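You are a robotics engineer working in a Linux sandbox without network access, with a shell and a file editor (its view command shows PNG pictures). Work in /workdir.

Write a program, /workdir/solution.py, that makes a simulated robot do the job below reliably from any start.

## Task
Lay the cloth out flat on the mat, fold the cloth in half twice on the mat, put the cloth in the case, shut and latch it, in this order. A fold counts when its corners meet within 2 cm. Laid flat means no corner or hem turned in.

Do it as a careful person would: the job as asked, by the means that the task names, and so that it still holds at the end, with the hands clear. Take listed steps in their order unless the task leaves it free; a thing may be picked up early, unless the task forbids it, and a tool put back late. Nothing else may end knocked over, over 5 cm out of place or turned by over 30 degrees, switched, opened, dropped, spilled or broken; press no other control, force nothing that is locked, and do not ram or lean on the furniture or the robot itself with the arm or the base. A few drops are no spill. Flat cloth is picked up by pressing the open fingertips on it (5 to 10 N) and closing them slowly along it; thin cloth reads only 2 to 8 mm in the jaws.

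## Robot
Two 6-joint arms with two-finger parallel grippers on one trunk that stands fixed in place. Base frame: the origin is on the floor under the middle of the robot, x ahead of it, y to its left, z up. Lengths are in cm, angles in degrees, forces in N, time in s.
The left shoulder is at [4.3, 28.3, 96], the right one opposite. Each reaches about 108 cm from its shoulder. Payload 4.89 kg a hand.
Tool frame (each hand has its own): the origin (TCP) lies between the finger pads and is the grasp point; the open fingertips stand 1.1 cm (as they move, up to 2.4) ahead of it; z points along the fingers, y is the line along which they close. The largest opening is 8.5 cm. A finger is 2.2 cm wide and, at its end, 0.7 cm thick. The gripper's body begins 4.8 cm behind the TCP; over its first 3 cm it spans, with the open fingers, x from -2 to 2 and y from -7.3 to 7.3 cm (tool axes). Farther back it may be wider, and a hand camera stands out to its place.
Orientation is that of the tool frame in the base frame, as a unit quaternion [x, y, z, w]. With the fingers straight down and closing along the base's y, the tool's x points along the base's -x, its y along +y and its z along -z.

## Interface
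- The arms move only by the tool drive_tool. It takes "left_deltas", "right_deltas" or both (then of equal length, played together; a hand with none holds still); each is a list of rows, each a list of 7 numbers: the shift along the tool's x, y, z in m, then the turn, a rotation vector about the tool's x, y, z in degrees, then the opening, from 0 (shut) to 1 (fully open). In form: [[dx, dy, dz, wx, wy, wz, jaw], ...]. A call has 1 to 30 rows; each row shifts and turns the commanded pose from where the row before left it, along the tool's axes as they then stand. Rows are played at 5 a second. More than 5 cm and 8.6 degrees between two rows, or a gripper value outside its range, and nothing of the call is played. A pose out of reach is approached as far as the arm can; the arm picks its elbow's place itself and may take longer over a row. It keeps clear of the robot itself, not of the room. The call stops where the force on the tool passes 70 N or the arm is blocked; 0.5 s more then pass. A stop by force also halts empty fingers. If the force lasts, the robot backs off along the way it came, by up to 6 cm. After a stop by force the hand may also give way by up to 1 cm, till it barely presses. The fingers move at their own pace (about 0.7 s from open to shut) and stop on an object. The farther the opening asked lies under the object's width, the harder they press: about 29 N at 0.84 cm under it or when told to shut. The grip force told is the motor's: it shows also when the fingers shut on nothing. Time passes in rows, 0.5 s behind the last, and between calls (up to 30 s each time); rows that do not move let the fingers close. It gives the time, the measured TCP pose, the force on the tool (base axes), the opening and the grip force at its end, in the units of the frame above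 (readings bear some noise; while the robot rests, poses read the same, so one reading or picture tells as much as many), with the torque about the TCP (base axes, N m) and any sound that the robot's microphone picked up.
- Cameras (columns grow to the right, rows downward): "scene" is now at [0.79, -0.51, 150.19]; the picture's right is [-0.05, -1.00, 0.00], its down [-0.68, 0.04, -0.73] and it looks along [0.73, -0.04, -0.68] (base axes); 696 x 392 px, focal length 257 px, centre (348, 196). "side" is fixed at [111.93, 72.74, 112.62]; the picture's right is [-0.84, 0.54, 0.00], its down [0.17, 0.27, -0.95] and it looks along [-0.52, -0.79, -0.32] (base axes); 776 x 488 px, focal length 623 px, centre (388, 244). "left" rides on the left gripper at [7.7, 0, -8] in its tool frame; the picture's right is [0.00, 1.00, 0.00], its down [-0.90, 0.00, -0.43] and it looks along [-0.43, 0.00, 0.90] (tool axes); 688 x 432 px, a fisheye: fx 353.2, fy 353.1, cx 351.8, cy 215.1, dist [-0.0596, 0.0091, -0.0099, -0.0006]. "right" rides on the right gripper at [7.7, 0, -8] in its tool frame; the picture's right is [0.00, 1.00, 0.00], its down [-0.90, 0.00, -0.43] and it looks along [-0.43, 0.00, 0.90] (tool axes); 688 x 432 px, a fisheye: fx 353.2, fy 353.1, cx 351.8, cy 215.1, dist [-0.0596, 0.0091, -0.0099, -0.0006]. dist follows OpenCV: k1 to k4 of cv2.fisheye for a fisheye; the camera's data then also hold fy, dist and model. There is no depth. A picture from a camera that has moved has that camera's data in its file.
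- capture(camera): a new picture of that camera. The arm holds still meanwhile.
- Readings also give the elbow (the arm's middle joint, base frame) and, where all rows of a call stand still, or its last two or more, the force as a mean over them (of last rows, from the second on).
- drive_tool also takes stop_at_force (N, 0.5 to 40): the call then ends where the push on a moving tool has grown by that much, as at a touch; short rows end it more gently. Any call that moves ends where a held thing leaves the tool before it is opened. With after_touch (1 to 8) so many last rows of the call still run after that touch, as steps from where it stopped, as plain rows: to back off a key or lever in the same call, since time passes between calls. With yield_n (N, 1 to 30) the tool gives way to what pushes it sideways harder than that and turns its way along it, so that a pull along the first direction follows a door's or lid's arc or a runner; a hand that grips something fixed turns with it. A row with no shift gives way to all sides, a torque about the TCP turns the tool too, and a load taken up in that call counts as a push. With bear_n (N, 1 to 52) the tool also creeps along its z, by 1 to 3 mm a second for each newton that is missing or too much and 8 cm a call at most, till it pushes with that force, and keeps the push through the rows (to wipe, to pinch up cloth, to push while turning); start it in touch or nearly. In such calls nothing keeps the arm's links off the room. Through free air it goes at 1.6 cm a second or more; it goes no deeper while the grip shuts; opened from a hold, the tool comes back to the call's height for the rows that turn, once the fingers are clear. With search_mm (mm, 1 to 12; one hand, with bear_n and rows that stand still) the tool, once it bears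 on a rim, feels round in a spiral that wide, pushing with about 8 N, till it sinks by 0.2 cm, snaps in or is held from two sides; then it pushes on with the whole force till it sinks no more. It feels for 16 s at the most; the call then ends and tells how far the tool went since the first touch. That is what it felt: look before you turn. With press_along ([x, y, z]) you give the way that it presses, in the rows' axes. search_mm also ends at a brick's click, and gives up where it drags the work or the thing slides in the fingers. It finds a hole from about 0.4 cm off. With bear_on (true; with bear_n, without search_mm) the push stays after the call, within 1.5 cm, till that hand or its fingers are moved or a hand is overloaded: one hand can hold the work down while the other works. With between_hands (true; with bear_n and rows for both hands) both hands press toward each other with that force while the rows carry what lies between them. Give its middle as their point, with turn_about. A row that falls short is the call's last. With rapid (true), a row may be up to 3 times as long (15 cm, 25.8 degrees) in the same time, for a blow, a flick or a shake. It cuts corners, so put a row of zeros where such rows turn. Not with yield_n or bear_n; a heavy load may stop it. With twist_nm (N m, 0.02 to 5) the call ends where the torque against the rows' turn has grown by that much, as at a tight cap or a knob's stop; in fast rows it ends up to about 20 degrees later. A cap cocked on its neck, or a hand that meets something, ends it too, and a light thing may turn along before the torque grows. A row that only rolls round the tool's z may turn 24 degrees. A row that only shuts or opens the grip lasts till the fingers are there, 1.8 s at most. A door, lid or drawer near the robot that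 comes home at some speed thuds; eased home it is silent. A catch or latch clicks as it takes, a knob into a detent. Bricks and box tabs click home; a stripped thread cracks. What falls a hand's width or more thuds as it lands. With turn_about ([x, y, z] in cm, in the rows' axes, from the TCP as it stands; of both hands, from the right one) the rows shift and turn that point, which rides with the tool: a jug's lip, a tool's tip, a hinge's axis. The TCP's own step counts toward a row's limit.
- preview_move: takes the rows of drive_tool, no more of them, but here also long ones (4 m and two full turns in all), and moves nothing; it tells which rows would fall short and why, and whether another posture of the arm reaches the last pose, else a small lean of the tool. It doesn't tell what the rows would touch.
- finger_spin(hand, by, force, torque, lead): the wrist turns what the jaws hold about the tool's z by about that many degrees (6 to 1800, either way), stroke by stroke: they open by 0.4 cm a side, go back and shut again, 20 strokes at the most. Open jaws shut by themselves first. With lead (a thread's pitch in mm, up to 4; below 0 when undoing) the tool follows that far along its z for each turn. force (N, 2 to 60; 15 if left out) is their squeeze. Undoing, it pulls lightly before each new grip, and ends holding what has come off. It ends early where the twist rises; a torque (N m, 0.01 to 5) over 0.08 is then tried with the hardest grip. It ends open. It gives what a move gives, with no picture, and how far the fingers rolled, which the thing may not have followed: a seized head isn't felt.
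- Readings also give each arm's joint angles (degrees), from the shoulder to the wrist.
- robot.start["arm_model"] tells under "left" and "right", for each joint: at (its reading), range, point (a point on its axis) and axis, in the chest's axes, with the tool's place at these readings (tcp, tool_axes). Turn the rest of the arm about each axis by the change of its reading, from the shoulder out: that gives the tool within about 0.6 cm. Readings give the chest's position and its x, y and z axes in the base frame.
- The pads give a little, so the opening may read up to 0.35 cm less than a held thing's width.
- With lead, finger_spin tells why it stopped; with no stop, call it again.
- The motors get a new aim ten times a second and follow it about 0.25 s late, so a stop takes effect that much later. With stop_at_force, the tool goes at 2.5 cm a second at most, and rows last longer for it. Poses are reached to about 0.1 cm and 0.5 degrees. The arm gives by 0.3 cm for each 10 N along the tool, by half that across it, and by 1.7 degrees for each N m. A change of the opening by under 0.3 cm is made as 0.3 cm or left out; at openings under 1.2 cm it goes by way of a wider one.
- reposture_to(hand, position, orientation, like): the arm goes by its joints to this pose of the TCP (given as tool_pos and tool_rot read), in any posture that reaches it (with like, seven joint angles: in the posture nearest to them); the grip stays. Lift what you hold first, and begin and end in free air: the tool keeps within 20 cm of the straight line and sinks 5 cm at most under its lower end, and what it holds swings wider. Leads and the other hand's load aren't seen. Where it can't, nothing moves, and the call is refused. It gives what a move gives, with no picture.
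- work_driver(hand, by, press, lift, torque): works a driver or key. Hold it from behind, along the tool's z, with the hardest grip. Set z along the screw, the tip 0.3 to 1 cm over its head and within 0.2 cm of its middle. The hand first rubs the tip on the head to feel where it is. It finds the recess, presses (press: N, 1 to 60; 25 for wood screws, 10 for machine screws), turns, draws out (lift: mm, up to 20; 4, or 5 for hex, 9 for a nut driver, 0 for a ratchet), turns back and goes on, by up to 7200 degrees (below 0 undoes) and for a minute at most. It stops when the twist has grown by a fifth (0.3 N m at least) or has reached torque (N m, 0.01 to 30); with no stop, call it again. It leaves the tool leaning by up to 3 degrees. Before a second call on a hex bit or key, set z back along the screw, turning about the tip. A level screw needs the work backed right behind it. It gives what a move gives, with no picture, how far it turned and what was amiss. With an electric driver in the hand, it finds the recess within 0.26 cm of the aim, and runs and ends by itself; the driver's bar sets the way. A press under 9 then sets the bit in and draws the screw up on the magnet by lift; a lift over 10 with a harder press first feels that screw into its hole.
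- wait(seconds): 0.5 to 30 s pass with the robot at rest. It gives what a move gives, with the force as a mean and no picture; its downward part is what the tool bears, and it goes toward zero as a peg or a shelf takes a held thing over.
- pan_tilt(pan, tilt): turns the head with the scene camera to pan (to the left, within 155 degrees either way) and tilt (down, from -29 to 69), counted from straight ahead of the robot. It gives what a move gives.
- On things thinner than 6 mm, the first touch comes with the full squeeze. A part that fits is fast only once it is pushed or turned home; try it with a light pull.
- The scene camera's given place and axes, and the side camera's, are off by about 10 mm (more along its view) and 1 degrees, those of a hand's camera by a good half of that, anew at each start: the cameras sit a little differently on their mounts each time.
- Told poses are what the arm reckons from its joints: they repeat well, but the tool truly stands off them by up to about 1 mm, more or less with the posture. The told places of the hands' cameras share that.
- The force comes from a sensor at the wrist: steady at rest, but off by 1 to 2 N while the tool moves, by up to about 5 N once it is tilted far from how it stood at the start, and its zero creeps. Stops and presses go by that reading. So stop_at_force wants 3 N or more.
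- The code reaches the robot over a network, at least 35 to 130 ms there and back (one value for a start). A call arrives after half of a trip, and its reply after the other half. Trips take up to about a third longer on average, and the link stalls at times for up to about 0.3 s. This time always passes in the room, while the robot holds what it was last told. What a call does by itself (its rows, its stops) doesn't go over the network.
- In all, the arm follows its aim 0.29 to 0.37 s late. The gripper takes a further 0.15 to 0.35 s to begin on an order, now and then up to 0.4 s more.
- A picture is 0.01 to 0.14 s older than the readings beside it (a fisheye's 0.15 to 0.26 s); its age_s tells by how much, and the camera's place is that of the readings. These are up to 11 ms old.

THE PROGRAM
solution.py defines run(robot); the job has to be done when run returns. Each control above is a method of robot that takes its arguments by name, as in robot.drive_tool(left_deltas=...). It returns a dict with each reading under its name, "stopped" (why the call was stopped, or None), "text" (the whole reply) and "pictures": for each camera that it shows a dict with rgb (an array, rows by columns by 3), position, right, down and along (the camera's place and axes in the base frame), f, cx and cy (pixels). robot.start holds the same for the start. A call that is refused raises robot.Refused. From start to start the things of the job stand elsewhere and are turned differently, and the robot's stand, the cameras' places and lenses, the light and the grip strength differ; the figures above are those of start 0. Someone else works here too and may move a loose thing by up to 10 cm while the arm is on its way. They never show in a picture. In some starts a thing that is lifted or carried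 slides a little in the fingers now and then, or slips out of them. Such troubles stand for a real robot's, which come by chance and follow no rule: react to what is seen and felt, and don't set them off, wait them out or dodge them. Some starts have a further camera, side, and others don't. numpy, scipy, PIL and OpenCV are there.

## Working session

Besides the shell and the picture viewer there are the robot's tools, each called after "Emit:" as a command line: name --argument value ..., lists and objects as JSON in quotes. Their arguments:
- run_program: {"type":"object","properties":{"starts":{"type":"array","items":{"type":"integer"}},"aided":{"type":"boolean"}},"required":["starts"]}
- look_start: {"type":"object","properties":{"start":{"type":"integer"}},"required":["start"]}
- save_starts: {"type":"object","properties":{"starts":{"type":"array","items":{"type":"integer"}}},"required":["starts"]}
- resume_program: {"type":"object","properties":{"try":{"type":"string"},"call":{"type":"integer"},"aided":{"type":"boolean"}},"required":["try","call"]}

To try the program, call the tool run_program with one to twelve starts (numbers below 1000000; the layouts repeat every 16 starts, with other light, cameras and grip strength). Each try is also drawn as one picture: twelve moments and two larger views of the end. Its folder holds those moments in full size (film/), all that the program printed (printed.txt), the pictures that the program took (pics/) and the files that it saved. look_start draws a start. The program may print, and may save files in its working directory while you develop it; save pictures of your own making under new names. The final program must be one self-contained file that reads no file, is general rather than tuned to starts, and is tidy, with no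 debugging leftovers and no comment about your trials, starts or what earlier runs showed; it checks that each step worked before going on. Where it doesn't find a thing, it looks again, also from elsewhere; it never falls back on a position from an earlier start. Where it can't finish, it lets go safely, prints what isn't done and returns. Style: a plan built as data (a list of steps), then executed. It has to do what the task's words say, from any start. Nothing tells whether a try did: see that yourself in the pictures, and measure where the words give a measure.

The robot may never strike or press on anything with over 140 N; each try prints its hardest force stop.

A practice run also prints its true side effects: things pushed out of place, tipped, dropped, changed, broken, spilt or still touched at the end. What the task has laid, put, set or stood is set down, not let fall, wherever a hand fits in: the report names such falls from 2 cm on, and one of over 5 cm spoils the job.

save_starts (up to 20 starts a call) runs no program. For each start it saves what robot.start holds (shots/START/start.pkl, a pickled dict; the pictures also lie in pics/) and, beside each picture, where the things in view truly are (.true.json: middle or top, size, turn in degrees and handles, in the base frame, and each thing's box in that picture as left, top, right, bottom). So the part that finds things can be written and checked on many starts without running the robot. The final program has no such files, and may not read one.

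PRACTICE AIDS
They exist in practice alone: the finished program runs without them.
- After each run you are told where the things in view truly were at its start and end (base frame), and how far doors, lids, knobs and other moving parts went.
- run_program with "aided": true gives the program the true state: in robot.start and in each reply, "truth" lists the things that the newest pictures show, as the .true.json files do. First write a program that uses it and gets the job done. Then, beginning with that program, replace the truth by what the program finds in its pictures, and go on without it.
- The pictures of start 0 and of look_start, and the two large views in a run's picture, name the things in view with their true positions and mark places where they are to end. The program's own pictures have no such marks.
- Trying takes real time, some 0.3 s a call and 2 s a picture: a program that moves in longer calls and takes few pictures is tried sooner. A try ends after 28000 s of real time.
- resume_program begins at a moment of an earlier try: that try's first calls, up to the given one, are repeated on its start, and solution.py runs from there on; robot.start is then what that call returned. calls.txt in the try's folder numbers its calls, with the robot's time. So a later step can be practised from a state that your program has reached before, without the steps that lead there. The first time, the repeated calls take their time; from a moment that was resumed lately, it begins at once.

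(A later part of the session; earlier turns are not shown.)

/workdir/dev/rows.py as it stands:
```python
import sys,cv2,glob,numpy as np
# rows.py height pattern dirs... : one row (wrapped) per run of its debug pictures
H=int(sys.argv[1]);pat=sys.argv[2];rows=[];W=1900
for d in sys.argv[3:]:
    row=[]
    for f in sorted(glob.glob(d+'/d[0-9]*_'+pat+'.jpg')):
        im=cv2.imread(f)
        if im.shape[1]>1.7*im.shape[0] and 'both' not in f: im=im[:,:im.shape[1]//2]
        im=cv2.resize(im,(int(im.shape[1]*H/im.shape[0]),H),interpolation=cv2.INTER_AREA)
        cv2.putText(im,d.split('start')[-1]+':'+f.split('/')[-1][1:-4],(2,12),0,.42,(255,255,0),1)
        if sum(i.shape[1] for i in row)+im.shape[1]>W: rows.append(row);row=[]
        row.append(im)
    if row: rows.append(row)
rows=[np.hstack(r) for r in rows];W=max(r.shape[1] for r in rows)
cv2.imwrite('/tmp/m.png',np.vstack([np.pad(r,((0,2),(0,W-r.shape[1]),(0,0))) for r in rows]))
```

```bash
cd /workdir/runs; L=$(ls | tail -1 | cut -c1-3); rm /tmp/m.png; python3 ../dev/rows.py 172 'look' $L*; grep -E "TROUBLE|LENGTH|False|STATE" $L*/log.txt | cut -c10-130
```

```text
0/log.txt:[46 77s] STATE survey
0/log.txt:[71 131s] LENGTH 27.493359735997938
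0/log.txt:[97 190s] pinch right [ 84.   10.5  74.2 164.1  11.5  -3.3] 0.0 False
0/log.txt:[122 244s] TROUBLE the cloth's corner is no longer there
0/log.txt:[149 297s] LENGTH 34.14392616886452
0/log.txt:[157 316s] TROUBLE the cloth slipped out of the fingers
0/log.txt:[185 378s] LENGTH 33.124271200450835
0/log.txt:[227 471s] LENGTH 35.765913153750866
0/log.txt:[282 591s] TROUBLE the cloth's corner is no longer there
0/log.txt:[295 612s] TROUBLE the cloth's corner is no longer there
0/log.txt:[319 658s] pinch right [ 89.5 -10.3  74.2  87.1   0.    0. ] 0.0 False
0/log.txt:[327 673s] pinch right [89.7 -9.7 74.2 87.1  0.   0. ] 0.0 False
0/log.txt:[335 689s] pinch right [89.3 -9.3 74.2 87.1  0.   0. ] 0.04 False
0/log.txt:[336 691s] TROUBLE the fingers did not get hold of the cloth
0/log.txt:[361 743s] pinch right [ 90.9 -10.   74.2  92.9  -0.1   1. ] 0.0 False
0/log.txt:[369 755s] pinch right [91.  -9.  74.2 92.9 -0.3  5. ] 0.0 False
14/log.txt:[46 80s] STATE survey
14/log.txt:[72 137s] LENGTH 25.8695596250366
14/log.txt:[93 187s] LENGTH 27.23259573666305
14/log.txt:[119 244s] pinch right [ 82.1   9.3  74.2 154.6   5.4  -2.6] 0.0 False
14/log.txt:[157 327s] LENGTH 34.25569813644978
14/log.txt:[182 387s] pinch right [ 79.    6.   74.2 149.9   0.    0. ] 0.0 False
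14/log.txt:[190 399s] pinch right [ 78.6   6.4  74.2 149.9   0.    0. ] 0.0 False
14/log.txt:[245 522s] pinch left [  68.8   10.6   74.2 -100.     0.     0. ] 0.0 False
14/log.txt:[260 553s] pinch right [ 65.  -10.8  74.2  80.    0.    0. ] 0.0 False
14/log.txt:[268 565s] pinch right [ 65.5 -10.4  74.2  80.    0.    0. ] 0.0 False
14/log.txt:[276 581s] pinch right [66.8 -9.8 74.2 80.   0.   0. ] 0.04 False
14/log.txt:[277 583s] TROUBLE the fingers did not get hold of the cloth
14/log.txt:[302 631s] pinch right [ 65.4 -10.5  74.2  78.9   0.    0. ] 0.0 False
14/log.txt:[310 647s] pinch right [ 66.2 -10.3  74.2  78.9   0.    0. ] 0.0 False
14/log.txt:[345 716s] pinch right [ 68.6 -10.2  74.2  84.9   0.    0. ] 0.0 False
14/log.txt:[353 728s] pinch right [ 68.1 -10.6  74.2  84.9   0.    0. ] 0.04 False
14/log.txt:[381 787s] pinch left [ 68.7   9.1  74.2 -89.1   0.    0. ] 0.0 False
14/log.txt:[389 800s] pinch left [ 70.6   9.4  74.2 -89.1   0.    0. ] 0.0 False
14/log.txt:[397 812s] pinch left [ 71.    8.9  74.2 -89.1   0.    0. ] 0.0 False
14/log.txt:[398 813s] TROUBLE the fingers did not get hold of the cloth
14/log.txt:[415 846s] pinch left [ 70.    9.8  74.2 -89.1   0.    0. ] 0.0 False
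14/log.txt:[451 919s] pinch left [ 68.    9.4  74.2 -36.7   0.    0. ] 0.0 False
14/log.txt:[468 956s] LENGTH 26.004122342051815
14/log.txt:[480 986s] TROUBLE the left hand did not get through (stopped in row 23 (left hand): the held thing left the t
14/log.txt:[497 1014s] pinch left [77.5 -7.8 74.2 39.9  0.   0. ] 0.0 False
14/log.txt:[514 1048s] LENGTH 24.200685812275744
14/log.txt:[535 1103s] LENGTH 31.923910902840746
25/log.txt:[46 77s] STATE survey
25/log.txt:[71 126s] LENGTH 30.39492323504375
25/log.txt:[127 252s] LENGTH 35.700797841339146
25/log.txt:[145 294s] TROUBLE no second corner of the cloth came free
25/log.txt:[173 345s] LENGTH 36.056147034867735
25/log.txt:[180 360s] pinch right [ 79.6  11.5  74.1 108.4  -1.3   3.8] 0.0 False
25/log.txt:[188 370s] pinch right [ 80.1  12.4  74.1 108.4  -3.5  10.4] 0.0 False
25/log.txt:[255 504s] pinch right [ 67.  -11.1  74.1  91.3   0.    0. ] 0.0 False
25/log.txt:[263 520s] pinch right [ 67.7 -11.   74.1  91.3   0.    0. ] 0.0 False
25/log.txt:[271 535s] pinch right [68.4 -9.7 74.1 91.3  0.   0. ] 0.0 False
25/log.txt:[272 536s] TROUBLE the fingers did not get hold of the cloth
25/log.txt:[290 564s] pinch left [ 86.2   9.8  74.1 -83.2   0.    0. ] 0.0 False
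25/log.txt:[298 580s] pinch left [ 85.7   9.3  74.1 -83.2   0.    0. ] 0.0 False
25/log.txt:[313 613s] pinch right [89.6 -9.5 74.1 96.8  0.   0. ] 0.0 False
25/log.txt:[321 629s] pinch right [89.  -8.5 74.1 96.8  0.   0. ] 0.0 False
25/log.txt:[349 689s] pinch left [ 86.9  13.2  74.1 -87.9   0.    0. ] 0.0 False
25/log.txt:[357 702s] pinch left [ 86.5  12.7  74.1 -87.9   0.    0. ] 0.0 False
25/log.txt:[372 731s] pinch right [87.8 -9.3 74.1 92.1  0.   0. ] 0.0 False
25/log.txt:[380 746s] pinch right [87.9 -8.5 74.1 92.1  0.   0. ] 0.0 False
25/log.txt:[411 802s] TROUBLE the cloth's corner is no longer there
25/log.txt:[429 832s] pinch left [ 70.7  11.2  74.1 -90.    0.    0. ] 0.0 False
25/log.txt:[437 843s] pinch left [ 71.4  10.7  74.1 -90.    0.    0. ] 0.0 False
25/log.txt:[445 855s] pinch left [ 73.   10.2  74.1 -90.    0.    0. ] 0.0 False
25/log.txt:[446 856s] TROUBLE the fingers did not get hold of the cloth
25/log.txt:[463 888s] pinch left [ 71.9  11.4  74.1 -91.8   0.    0. ] 0.0 False
25/log.txt:[471 898s] pinch left [ 72.7  10.8  74.1 -91.8   0.    0. ] 0.0 False
25/log.txt:[479 910s] pinch left [ 73.1  10.4  74.1 -91.8   0.    0. ] 0.0 False
25/log.txt:[480 911s] TROUBLE the fingers did not get hold of the cloth
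3/log.txt:[46 77s] STATE survey
3/log.txt:[72 136s] LENGTH 35.05423726774706
3/log.txt:[97 198s] pinch right [ 80.    8.7  74.2 143.6   0.    0. ] 0.0 False
3/log.txt:[135 272s] LENGTH 33.67971781945569
3/log.txt:[177 356s] LENGTH 34.16960468987464
3/log.txt:[219 441s] LENGTH 35.73000706786596
3/log.txt:[222 447s] TROUBLE the cloth's corner is no longer there
3/log.txt:[250 505s] LENGTH 36.07475349893836
3/log.txt:[275 558s] pinch right [ 78.9   9.   74.2 144.    0.    0. ] 0.0 False
3/log.txt:[283 574s] pinch right [ 79.   10.3  74.2 144.    0.    0. ] 0.04 False
3/log.txt:[314 632s] TROUBLE the cloth's corner is no longer there
3/log.txt:[369 736s] LENGTH 31.08081612206459
3/log.txt:[376 754s] pinch right [73.  12.  74.2 80.2  0.   0. ] 0.0 False
3/log.txt:[403 810s] pinch right [ 83.1  12.   74.2 168.3  11.8  -2.4] 0.0 False
3/log.txt:[411 822s] pinch right [ 82.3  11.7  74.2 168.3   8.8  -1.8] 0.0 False
3/log.txt:[439 879s] pinch left [ 69.    8.8  74.2 -88.1   0.    0. ] 0.0 False
3/log.txt:[454 902s] pinch right [ 68.8 -10.2  74.2  91.9   0.    0. ] 0.0 False
3/log.txt:[482 954s] pinch left [ 69.   10.3  74.2 -88.1   0.    0. ] 0.0 False
3/log.txt:[497 984s] pinch right [69.4 -9.7 74.2 91.9  0.   0. ] 0.0 False
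3/log.txt:[505 995s] pinch right [70.  -9.  74.2 91.9  0.   0. ] 0.0 False
3/log.txt:[513 1011s] pinch right [70.4 -8.7 74.2 91.9  0.   0. ] 0.0 False
3/log.txt:[514 1012s] TROUBLE the fingers did not get hold of the cloth
6/log.txt:[46 78s] STATE survey
6/log.txt:[72 130s] LENGTH 28.32627422267311
6/log.txt:[97 182s] pinch right [63.5 -3.  74.1 86.7  0.   0. ] 0.0 False
6/log.txt:[108 211s] TROUBLE the left hand did not get through (stopped in row 23 (right hand): the arm was blocked (fore
6/log.txt:[126 241s] pinch left [ 84.    6.1  74.1 -98.7   0.    0. ] 0.0 False
6/log.txt:[141 269s] pinch right [ 81.8 -13.   74.1  81.3   0.    0. ] 0.0 False
6/log.txt:[149 280s] pinch right [ 81.6 -12.3  74.1  81.3   0.    0. ] 0.0 False
6/log.txt:[157 291s] pinch right [ 81.2 -11.7  74.1  81.3   0.    0. ] 0.0 False
6/log.txt:[158 292s] TROUBLE the fingers did not get hold of the cloth
6/log.txt:[183 340s] pinch right [70.1 -9.7 74.1 90.8  0.   0. ] 0.0 False
6/log.txt:[212 395s] pinch left [ 67.7 -12.   74.1  33.9   0.    0. ] 0.0 False
6/log.txt:[220 406s] pinch left [ 67.7 -11.6  74.1  33.9   0.    0. ] 0.0 False
6/log.txt:[229 424s] TROUBLE the left hand did not get through (stopped in row 27 (left hand): the held thing left the to
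6/log.txt:[255 472s] LENGTH 27.339203371813287
6/log.txt:[262 485s] pinch right [70.1 15.4 74.1 70.1  0.   0. ] 0.0 False
6/log.txt:[281 526s] TROUBLE no second corner of the cloth came free
6/log.txt:[309 577s] LENGTH 27.77195568305077
6/log.txt:[364 705s] LENGTH 31.531030023291994
6/log.txt:[367 712s] TROUBLE the cloth's corner is no longer there
6/log.txt:[395 769s] LENGTH 31.684124146414916
6/log.txt:[403 788s] TROUBLE the left hand did not get through (stopped in row 16 (right hand): the held thing left the t
6/log.txt:[418 818s] TROUBLE the cloth's corner is no longer there
6/log.txt:[432 846s] TROUBLE the cloth's corner is no longer there
9/log.txt:[46 79s] STATE survey
9/log.txt:[71 129s] LENGTH 29.3989492263306
9/log.txt:[97 185s] pinch right [ 80.3  11.3  74.1 161.8   3.8  -1.2] 0.0 False
9/log.txt:[105 201s] pinch right [ 79.6  10.9  74.1 161.8   0.9  -0.3] 0.0 False
9/log.txt:[143 283s] LENGTH 32.31934767160832
9/log.txt:[182 365s] pinch right [63.6 -2.7 74.1 87.7  0.   0. ] 0.0 False
9/log.txt:[190 380s] pinch right [64.  -2.1 74.1 87.7  0.   0. ] 0.0 False
9/log.txt:[198 392s] pinch right [64.4 -1.5 74.1 87.7  0.   0. ] 0.0 False
9/log.txt:[199 393s] TROUBLE the fingers did not get hold of the cloth
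9/log.txt:[227 445s] LENGTH 34.85936472891739
9/log.txt:[269 538s] LENGTH 33.59728531450805
9/log.txt:[295 597s] pinch right [ 77.9  12.2  74.1 152.3   0.    0. ] 0.0 False
9/log.txt:[299 600s] TROUBLE the cloth's corner is no longer there
9/log.txt:[327 660s] LENGTH 34.021724484322924
9/log.txt:[334 676s] pinch right [ 80.7  13.2  74.1 102.3  -3.   13.7] 0.04 False
9/log.txt:[338 680s] TROUBLE the cloth's corner is no longer there
9/log.txt:[366 739s] LENGTH 34.118628971900534
9/log.txt:[384 778s] TROUBLE no second corner of the cloth came free
9/log.txt:[412 836s] LENGTH 32.976366851542004
9/log.txt:[419 850s] pinch right [ 77.8  14.7  74.1 105.5  -1.6   5.8] 0.0 False
9/log.txt:[430 874s] TROUBLE the cloth slipped out of the fingers
9/log.txt:[458 930s] LENGTH 32.77396746852694
9/log.txt:[476 968s] TROUBLE no second corner of the cloth came free
9/log.txt:[504 1021s] LENGTH 32.87526527317339
9/log.txt:[525 1070s] TROUBLE the cloth's corner is no longer there
```

View /tmp/m.png

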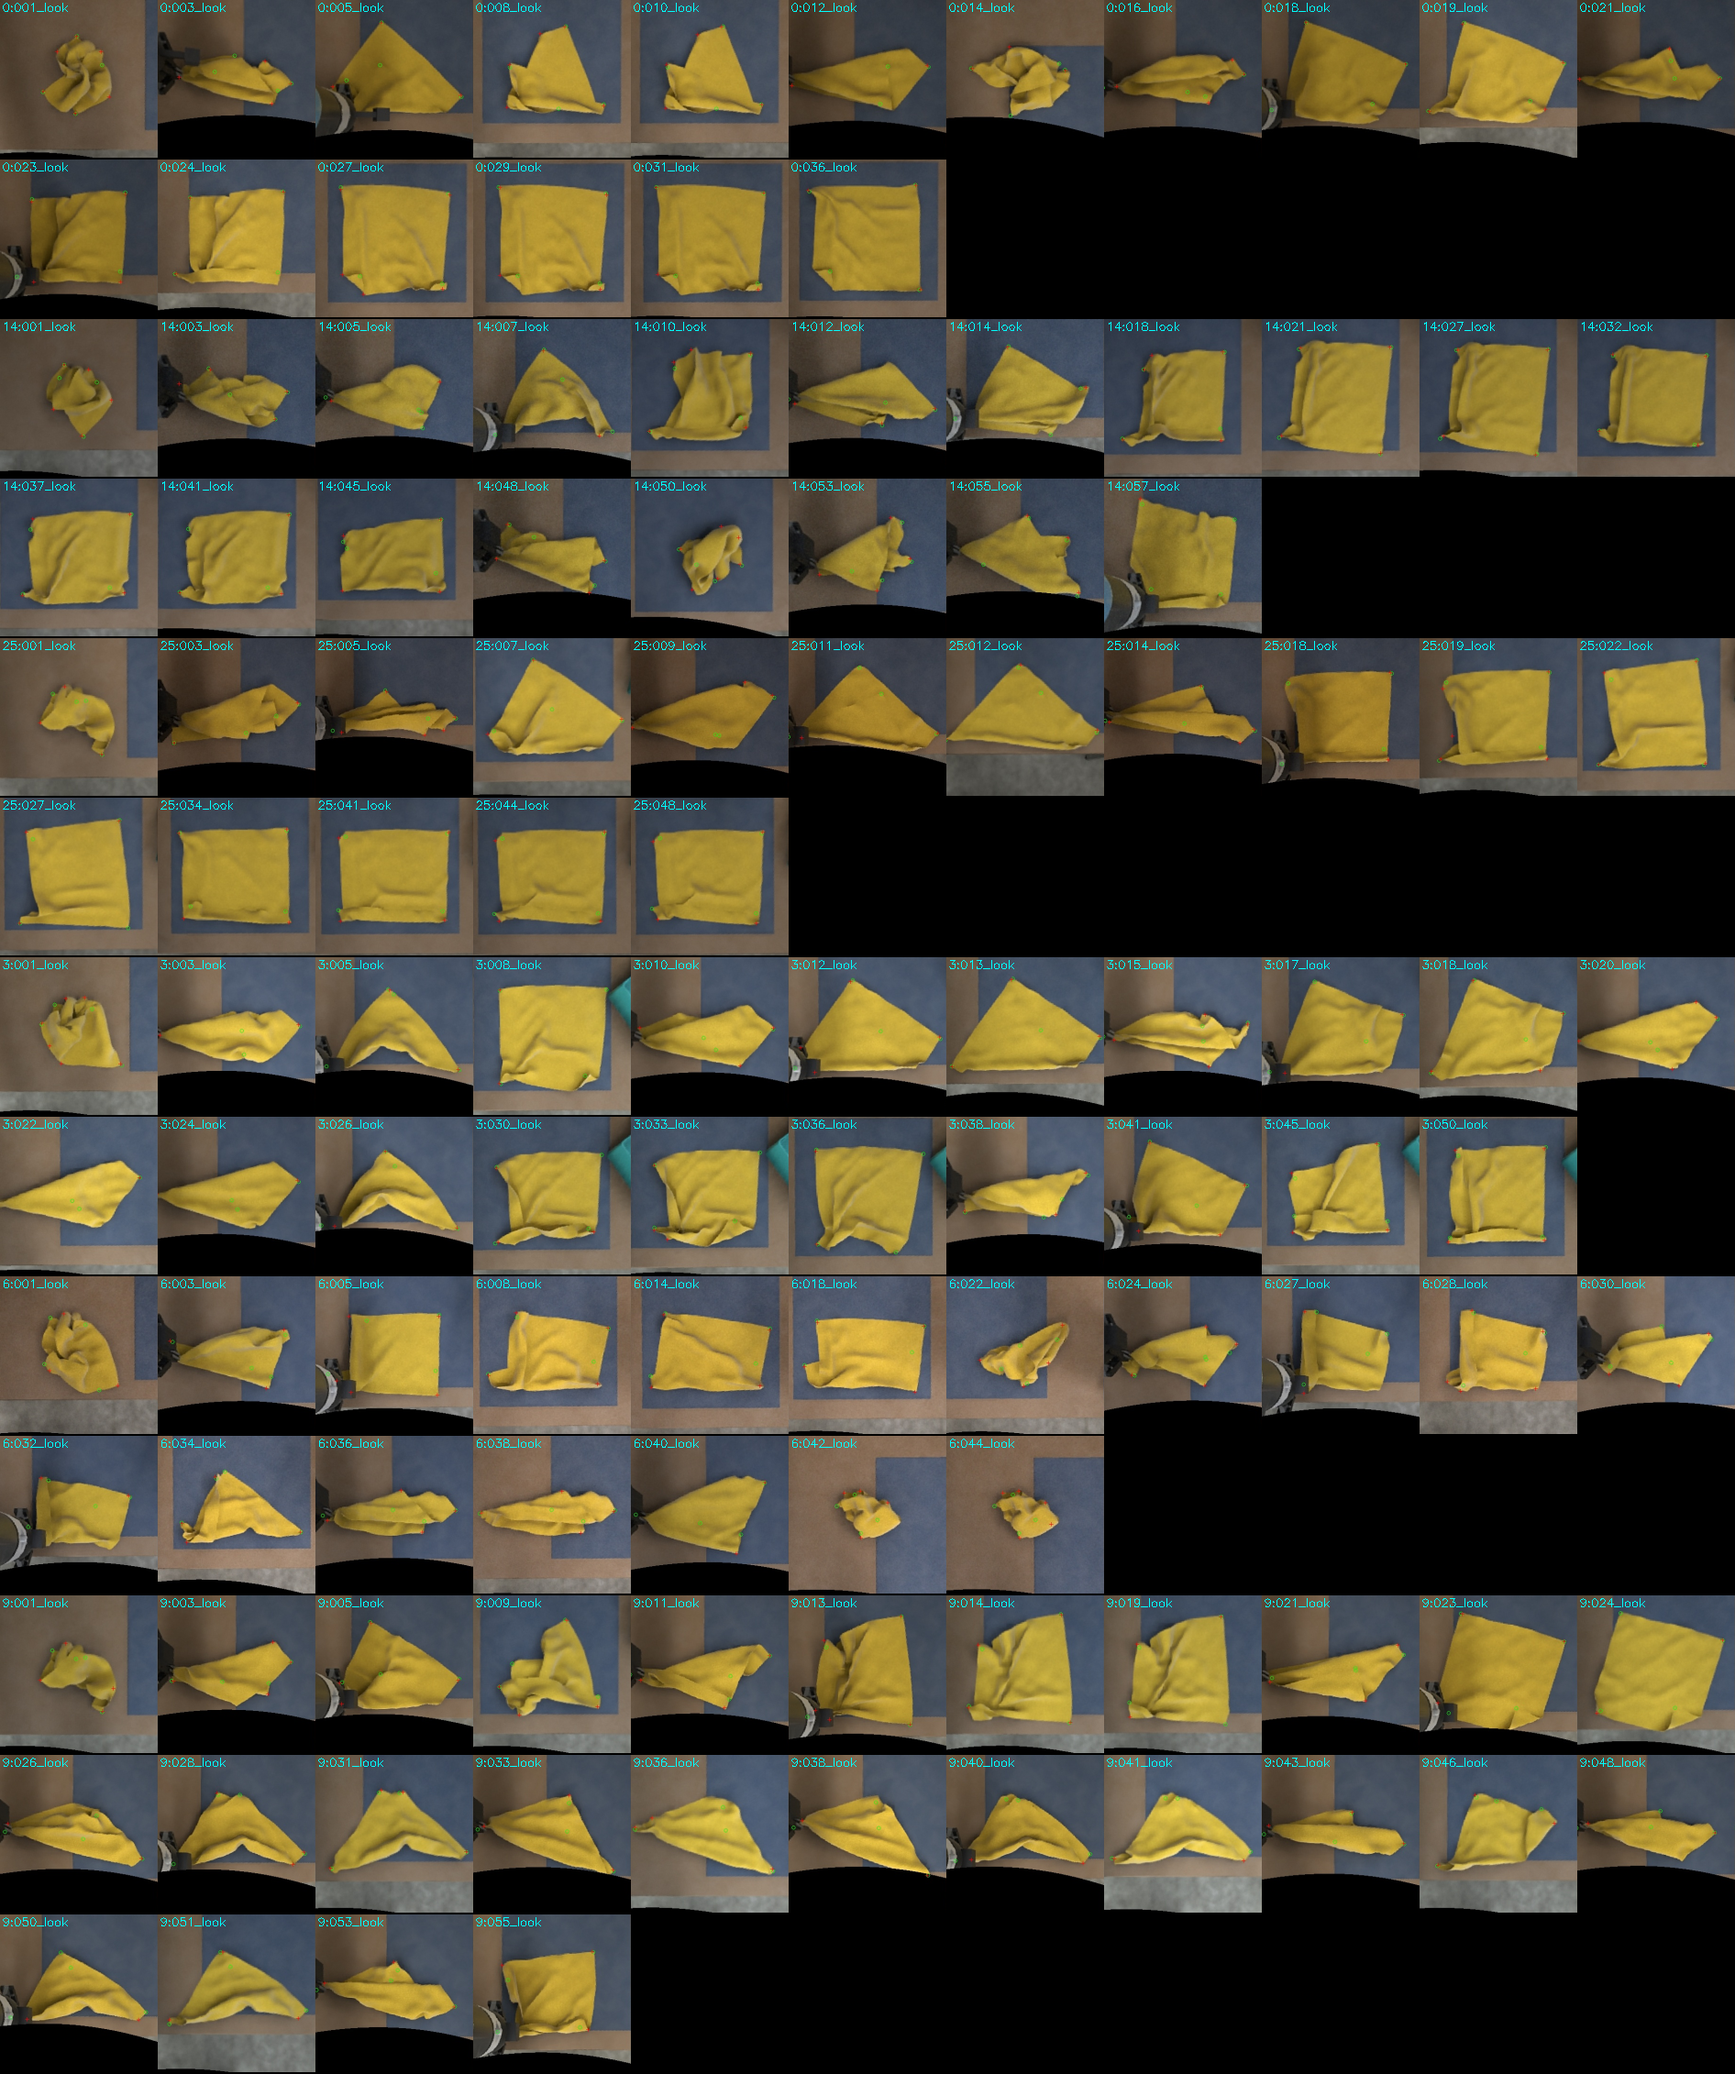

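```bash
cd /workdir/dev; ls -la; wc -l p*.py; cat p1_geometry.py p2_motion.py
```

```text
total 112
drwxr-xr-x 2 agent agent  4096 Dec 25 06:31 .
drwxr-xr-x 7 agent agent  4096 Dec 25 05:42 ..
-rw-r--r-- 1 agent agent  2588 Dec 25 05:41 base.py
-rw-r--r-- 1 agent agent   514 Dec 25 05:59 build.py
-rw-r--r-- 1 agent agent  3646 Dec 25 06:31 dbg.py
-rw-r--r-- 1 agent agent   924 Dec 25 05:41 e1.py
-rw-r--r-- 1 agent agent  1427 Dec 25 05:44 e2.py
-rw-r--r-- 1 agent agent   467 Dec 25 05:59 e3.py
-rw-r--r-- 1 agent agent  1573 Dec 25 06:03 e4.py
-rw-r--r-- 1 agent agent  1147 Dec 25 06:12 e5.py
-rw-r--r-- 1 agent agent  1377 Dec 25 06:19 e6.py
-rw-r--r-- 1 agent agent   221 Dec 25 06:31 e7.py
-rw-r--r-- 1 agent agent   643 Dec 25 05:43 mont.py
-rw-r--r-- 1 agent agent  6145 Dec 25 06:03 p1_geometry.py
-rw-r--r-- 1 agent agent  4254 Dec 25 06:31 p2_motion.py
-rw-r--r-- 1 agent agent 13399 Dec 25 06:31 p3_vision.py
-rw-r--r-- 1 agent agent  4723 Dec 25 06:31 p4_survey.py
-rw-r--r-- 1 agent agent 15007 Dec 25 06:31 p5_cloth.py
-rw-r--r-- 1 agent agent   847 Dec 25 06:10 rows.py
  161 p1_geometry.py
   86 p2_motion.py
  317 p3_vision.py
  114 p4_survey.py
  332 p5_cloth.py
 1010 total
"""Spread a cloth on the mat, fold it twice, put it in the case, shut and latch the case.

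Lengths are in cm and angles in degrees, in the robot's base frame.  A hand's pose is the
vector (x, y, z, yaw, lean_x, lean_y): the place of the shut fingertips, the heading of the
hand camera (the fingers close across it), and how far the fingers lean from straight down.
"""
from dataclasses import dataclass, replace

import cv2
import numpy as np
from scipy.optimize import least_squares
from scipy.spatial.transform import Rotation

HANDS = ("left", "right")
SIDE = {"left": 1, "right": -1}
OTHER = {"left": "right", "right": "left"}
FULL_OPENING = 8.5
TIP = 2.5                      # shut fingertips ahead of the TCP
ROW_TIME = 0.2
TABLE_GUESS = 74.0             # only for the first look; the height is then felt


class Trouble(Exception):
    """A step did not come out as it should."""


# ---------------------------------------------------------------- geometry

def unit(vector):
    vector = np.asarray(vector, float)
    return vector / max(np.linalg.norm(vector), 1e-9)


def heading(angle):
    return np.array([np.cos(np.radians(angle)), np.sin(np.radians(angle))])


def bearing(vector):
    return float(np.degrees(np.arctan2(vector[1], vector[0])))


def wrap(angle, period=360.0):
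    return (angle + period / 2) % period - period / 2


def across(vector):
    """The vector turned a quarter turn to the left."""
    return np.array([-vector[1], vector[0]])


def distance(a, b):
    return float(np.linalg.norm(np.asarray(a) - np.asarray(b)))


def pose(xy, z, yaw=0.0, lean=(0.0, 0.0)):
    return np.array([xy[0], xy[1], z, yaw, lean[0], lean[1]], float)


def shifted(hand_pose, x=0.0, y=0.0, z=0.0):
    return hand_pose + np.array([x, y, z, 0, 0, 0])


def at_height(hand_pose, z):
    return shifted(hand_pose, z=z - hand_pose[2])


def lean_matrix(lean):
    return Rotation.from_rotvec([lean[1], -lean[0], 0], degrees=True).as_matrix()


def tool_frame(hand_pose):
    """TCP and tool axes of a pose."""
    c, s = heading(hand_pose[3])
    axes = lean_matrix(hand_pose[4:]) @ np.array([[-c, -s, 0], [-s, c, 0], [0, 0, -1]])
    return hand_pose[:3] - TIP * axes[:, 2], axes


def pose_of(tcp, axes):
    along = axes[:, 2]
    lean = unit(along[:2]) * np.degrees(np.arccos(np.clip(-along[2], -1, 1)))
    upright = lean_matrix(lean).T @ axes
    tip = tcp + TIP * along
    return pose(tip, tip[2], bearing(-upright[:, 0]), lean)


def segment_distances(points, a, b):
    share = np.clip((points - a) @ (b - a) / max((b - a) @ (b - a), 1e-9), 0, 1)
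    return np.linalg.norm(points - a - share[:, None] * (b - a), axis=1)


def outside_hull(points, corners):
    """How far each point lies outside the corners' convex hull (negative inside)."""
    hull = corners[cv2.convexHull(corners.astype(np.float32), returnPoints=False)[:, 0]]
    edges = np.roll(hull, -1, axis=0) - hull
    normals = np.column_stack([edges[:, 1], -edges[:, 0]])
    normals /= np.maximum(np.linalg.norm(normals, axis=1, keepdims=True), 1e-9)
    return (points @ normals.T - (hull * normals).sum(axis=1)).max(axis=1)


class Arm:
    """Reach and bulk of one arm, worked out from the robot's own model."""

    def __init__(self, hand, start):
        model = start["arm_model"][hand]
        point, axis = np.array(model["point"]), np.array(model["axis"])
        self.side = SIDE[hand]
        self.base = point[0] + start["chest position"]
        self.upper = np.linalg.norm(np.cross(point[3] - point[1], axis[1]))
        self.fore = np.linalg.norm(np.cross(point[4] - point[3], axis[1]))
        self.offset = abs((point[5] - point[0]) @ axis[1])
        self.wrist = abs((point[6] - point[5]) @ axis[5])
        self.tool = abs((model["tcp"] - point[5]) @ axis[6])

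    def joints(self, hand_pose):
        """The arm's heading, and the crossing points of its last three axes."""
        tcp, axes = tool_frame(hand_pose)
        last = tcp - self.tool * axes[:, 2]
        out = (last - self.base)[:2]
        turn = bearing(out) + self.side * np.degrees(np.arcsin(self.offset / np.linalg.norm(out)))
        lateral = np.append(across(heading(turn)), 0)
        middle = last - self.wrist * unit(np.cross(axes[:, 2], lateral))
        return turn, middle + self.side * self.offset * lateral, middle, last

    def slack(self, hand_pose):
        """How much farther the arm could stretch."""
        return self.upper + self.fore - distance(self.joints(hand_pose)[1], self.base)

    def can_roll(self, hand_pose):
        return abs(hand_pose[3] - self.joints(hand_pose)[0]) < 160 and abs(hand_pose[3]) < 176

    def within_reach(self, hand_pose, way=None):
        """The pose, leant just enough to be reached: outward, or along the given way."""
        outward = unit(hand_pose[:2] - self.base[:2])
        way = outward if way is None else way * np.sign(way @ outward or 1)
        leant = hand_pose.copy()
        for _ in range(55):
            if self.slack(leant) > 2.0:
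                break
            leant[4:] += way
        return leant

    def clearance(self, hand_pose, points):
        """Least gap between the points and the arm, from the elbow to the gripper's body."""
        turn, first, middle, last = self.joints(hand_pose)
        tcp, axes = tool_frame(hand_pose)
        span = min(distance(first, self.base), self.upper + self.fore - 0.01)
        line = unit(first - self.base)
        part = (span ** 2 + self.upper ** 2 - self.fore ** 2) / (2 * span)
        upward = unit(np.array([0, 0, 1]) - line[2] * line)
        elbow = self.base + part * line + np.sqrt(self.upper ** 2 - part ** 2) * upward
        capsules = [
            (elbow, first, 4.5),
            (first + 2.5 * unit(first - middle), middle, 4.3),
            (middle + 2.5 * unit(middle - last), last, 4.3),
            (last - 2.5 * axes[:, 2], tcp - 12 * axes[:, 2], 4.3),
            (tcp + axes @ (0, -4, -7.5), tcp + axes @ (0, 4, -7.5), 2.8),
            (tcp + axes @ (4, 0, -12), tcp + axes @ (8.5, 0, -9.5), 2.8),
        ]
        return min(segment_distances(points, a, b).min() - radius for a, b, radius in capsules)


# ---------------------------------------------------------------- motion

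class Hands:
    """Both hands: their latest readings and their moves."""

    def __init__(self, robot):
        self.robot = robot
        self.reading = robot.start
        self.arm = {hand: Arm(hand, robot.start) for hand in HANDS}
        self.opening = {hand: min(self.width(hand), FULL_OPENING) for hand in HANDS}
        self.empty = dict.fromkeys(HANDS, 0.0)     # what the jaws read when shut on nothing

    def frame(self, hand):
        return (np.array(self.reading[hand + "_tool_pos"], float),
                Rotation.from_quat(self.reading[hand + "_tool_rot"]).as_matrix())

    def pose(self, hand):
        return pose_of(*self.frame(hand))

    def width(self, hand):
        return self.reading[hand + "_width"]

    def force(self, hand):
        return np.array(self.reading.get(hand + "_mean force", self.reading[hand + "_ft_force"]))

    def holds(self, hand):
        return self.opening[hand] == 0 and self.width(hand) > self.empty[hand] + 0.055

    def wait(self, seconds=0.5):
        self.reading = self.robot.wait(seconds=seconds)

    def play(self, tracks, openings=None, **options):
        """Drive the hands through equally long lists of poses; tell why that stopped, if it did."""
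        rows = {}
        for hand, track in tracks.items():
            widths = np.broadcast_to((openings or self.opening).get(hand, self.opening[hand]), len(track))
            tcp, axes = self.frame(hand)
            rows[hand] = []
            for step, width in zip(track, widths):
                new_tcp, new_axes = tool_frame(step)
                turn = Rotation.from_matrix(axes.T @ new_axes).as_rotvec(degrees=True)
                row = [*(axes.T @ (new_tcp - tcp) / 100), *turn, width / FULL_OPENING]
                rows[hand].append([float(value) for value in row])
                tcp, axes = new_tcp, new_axes
            self.opening[hand] = float(widths[-1])
        for first in range(0, len(track), 30):
            deltas = {hand + "_deltas": part[first:first + 30] for hand, part in rows.items()}
            self.reading = self.robot.drive_tool(**deltas, **options)
            DBG.drive(self, options)  #DBG
            if self.reading["stopped"]:
                return self.reading["stopped"]
        return None

    def trace(self, routes, speed=18.0, openings=None, **options):
        """Move smoothly from where the hands are through their routes (as many poses each)."""
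        knots = {hand: np.array([self.pose(hand), *route]) for hand, route in routes.items()}
        legs = 1e-3
        for route in knots.values():
            steps = np.diff(route, axis=0)
            turn = np.abs(steps[:, 3]) + np.linalg.norm(steps[:, 4:], axis=1)
            legs = np.maximum(legs, np.maximum(np.linalg.norm(steps[:, :3], axis=1) / speed, turn / 36))
        times = np.concatenate([[0], np.cumsum(legs)])
        count = int(np.ceil(times[-1] / ROW_TIME))
        pace = np.array([0.35, 0.7] + [1] * (count - 2) + [0.7, 0.35] if count > 2 else [1] * count)
        moments = np.cumsum(pace) / pace.sum() * times[-1]
        tracks = {hand: np.column_stack([np.interp(moments, times, column) for column in route.T])
                  for hand, route in knots.items()}
        return self.play(tracks, openings, **options)

    def go(self, routes, speed=18.0, openings=None):
        """Move through free air, leaning where the reach needs it, and make sure of arriving."""
        routes = {hand: [self.arm[hand].within_reach(step) for step in np.atleast_2d(route)]
                  for hand, route in routes.items()}
        stopped = self.trace(routes, speed, openings)
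        for hand, route in routes.items():
            if stopped or distance(self.pose(hand)[:3], route[-1][:3]) > 1.5:
                raise Trouble(f"the {hand} hand did not get through ({stopped or 'fell short'})")

    def set_opening(self, openings):
        self.play({hand: [self.pose(hand)] for hand in openings}, openings)

    def touch(self, hand, target, force=4.0):
        """Creep toward the target until something is felt; tell whether it was."""
        return self.trace({hand: [target]}, speed=2.5, stop_at_force=force) is not None
```

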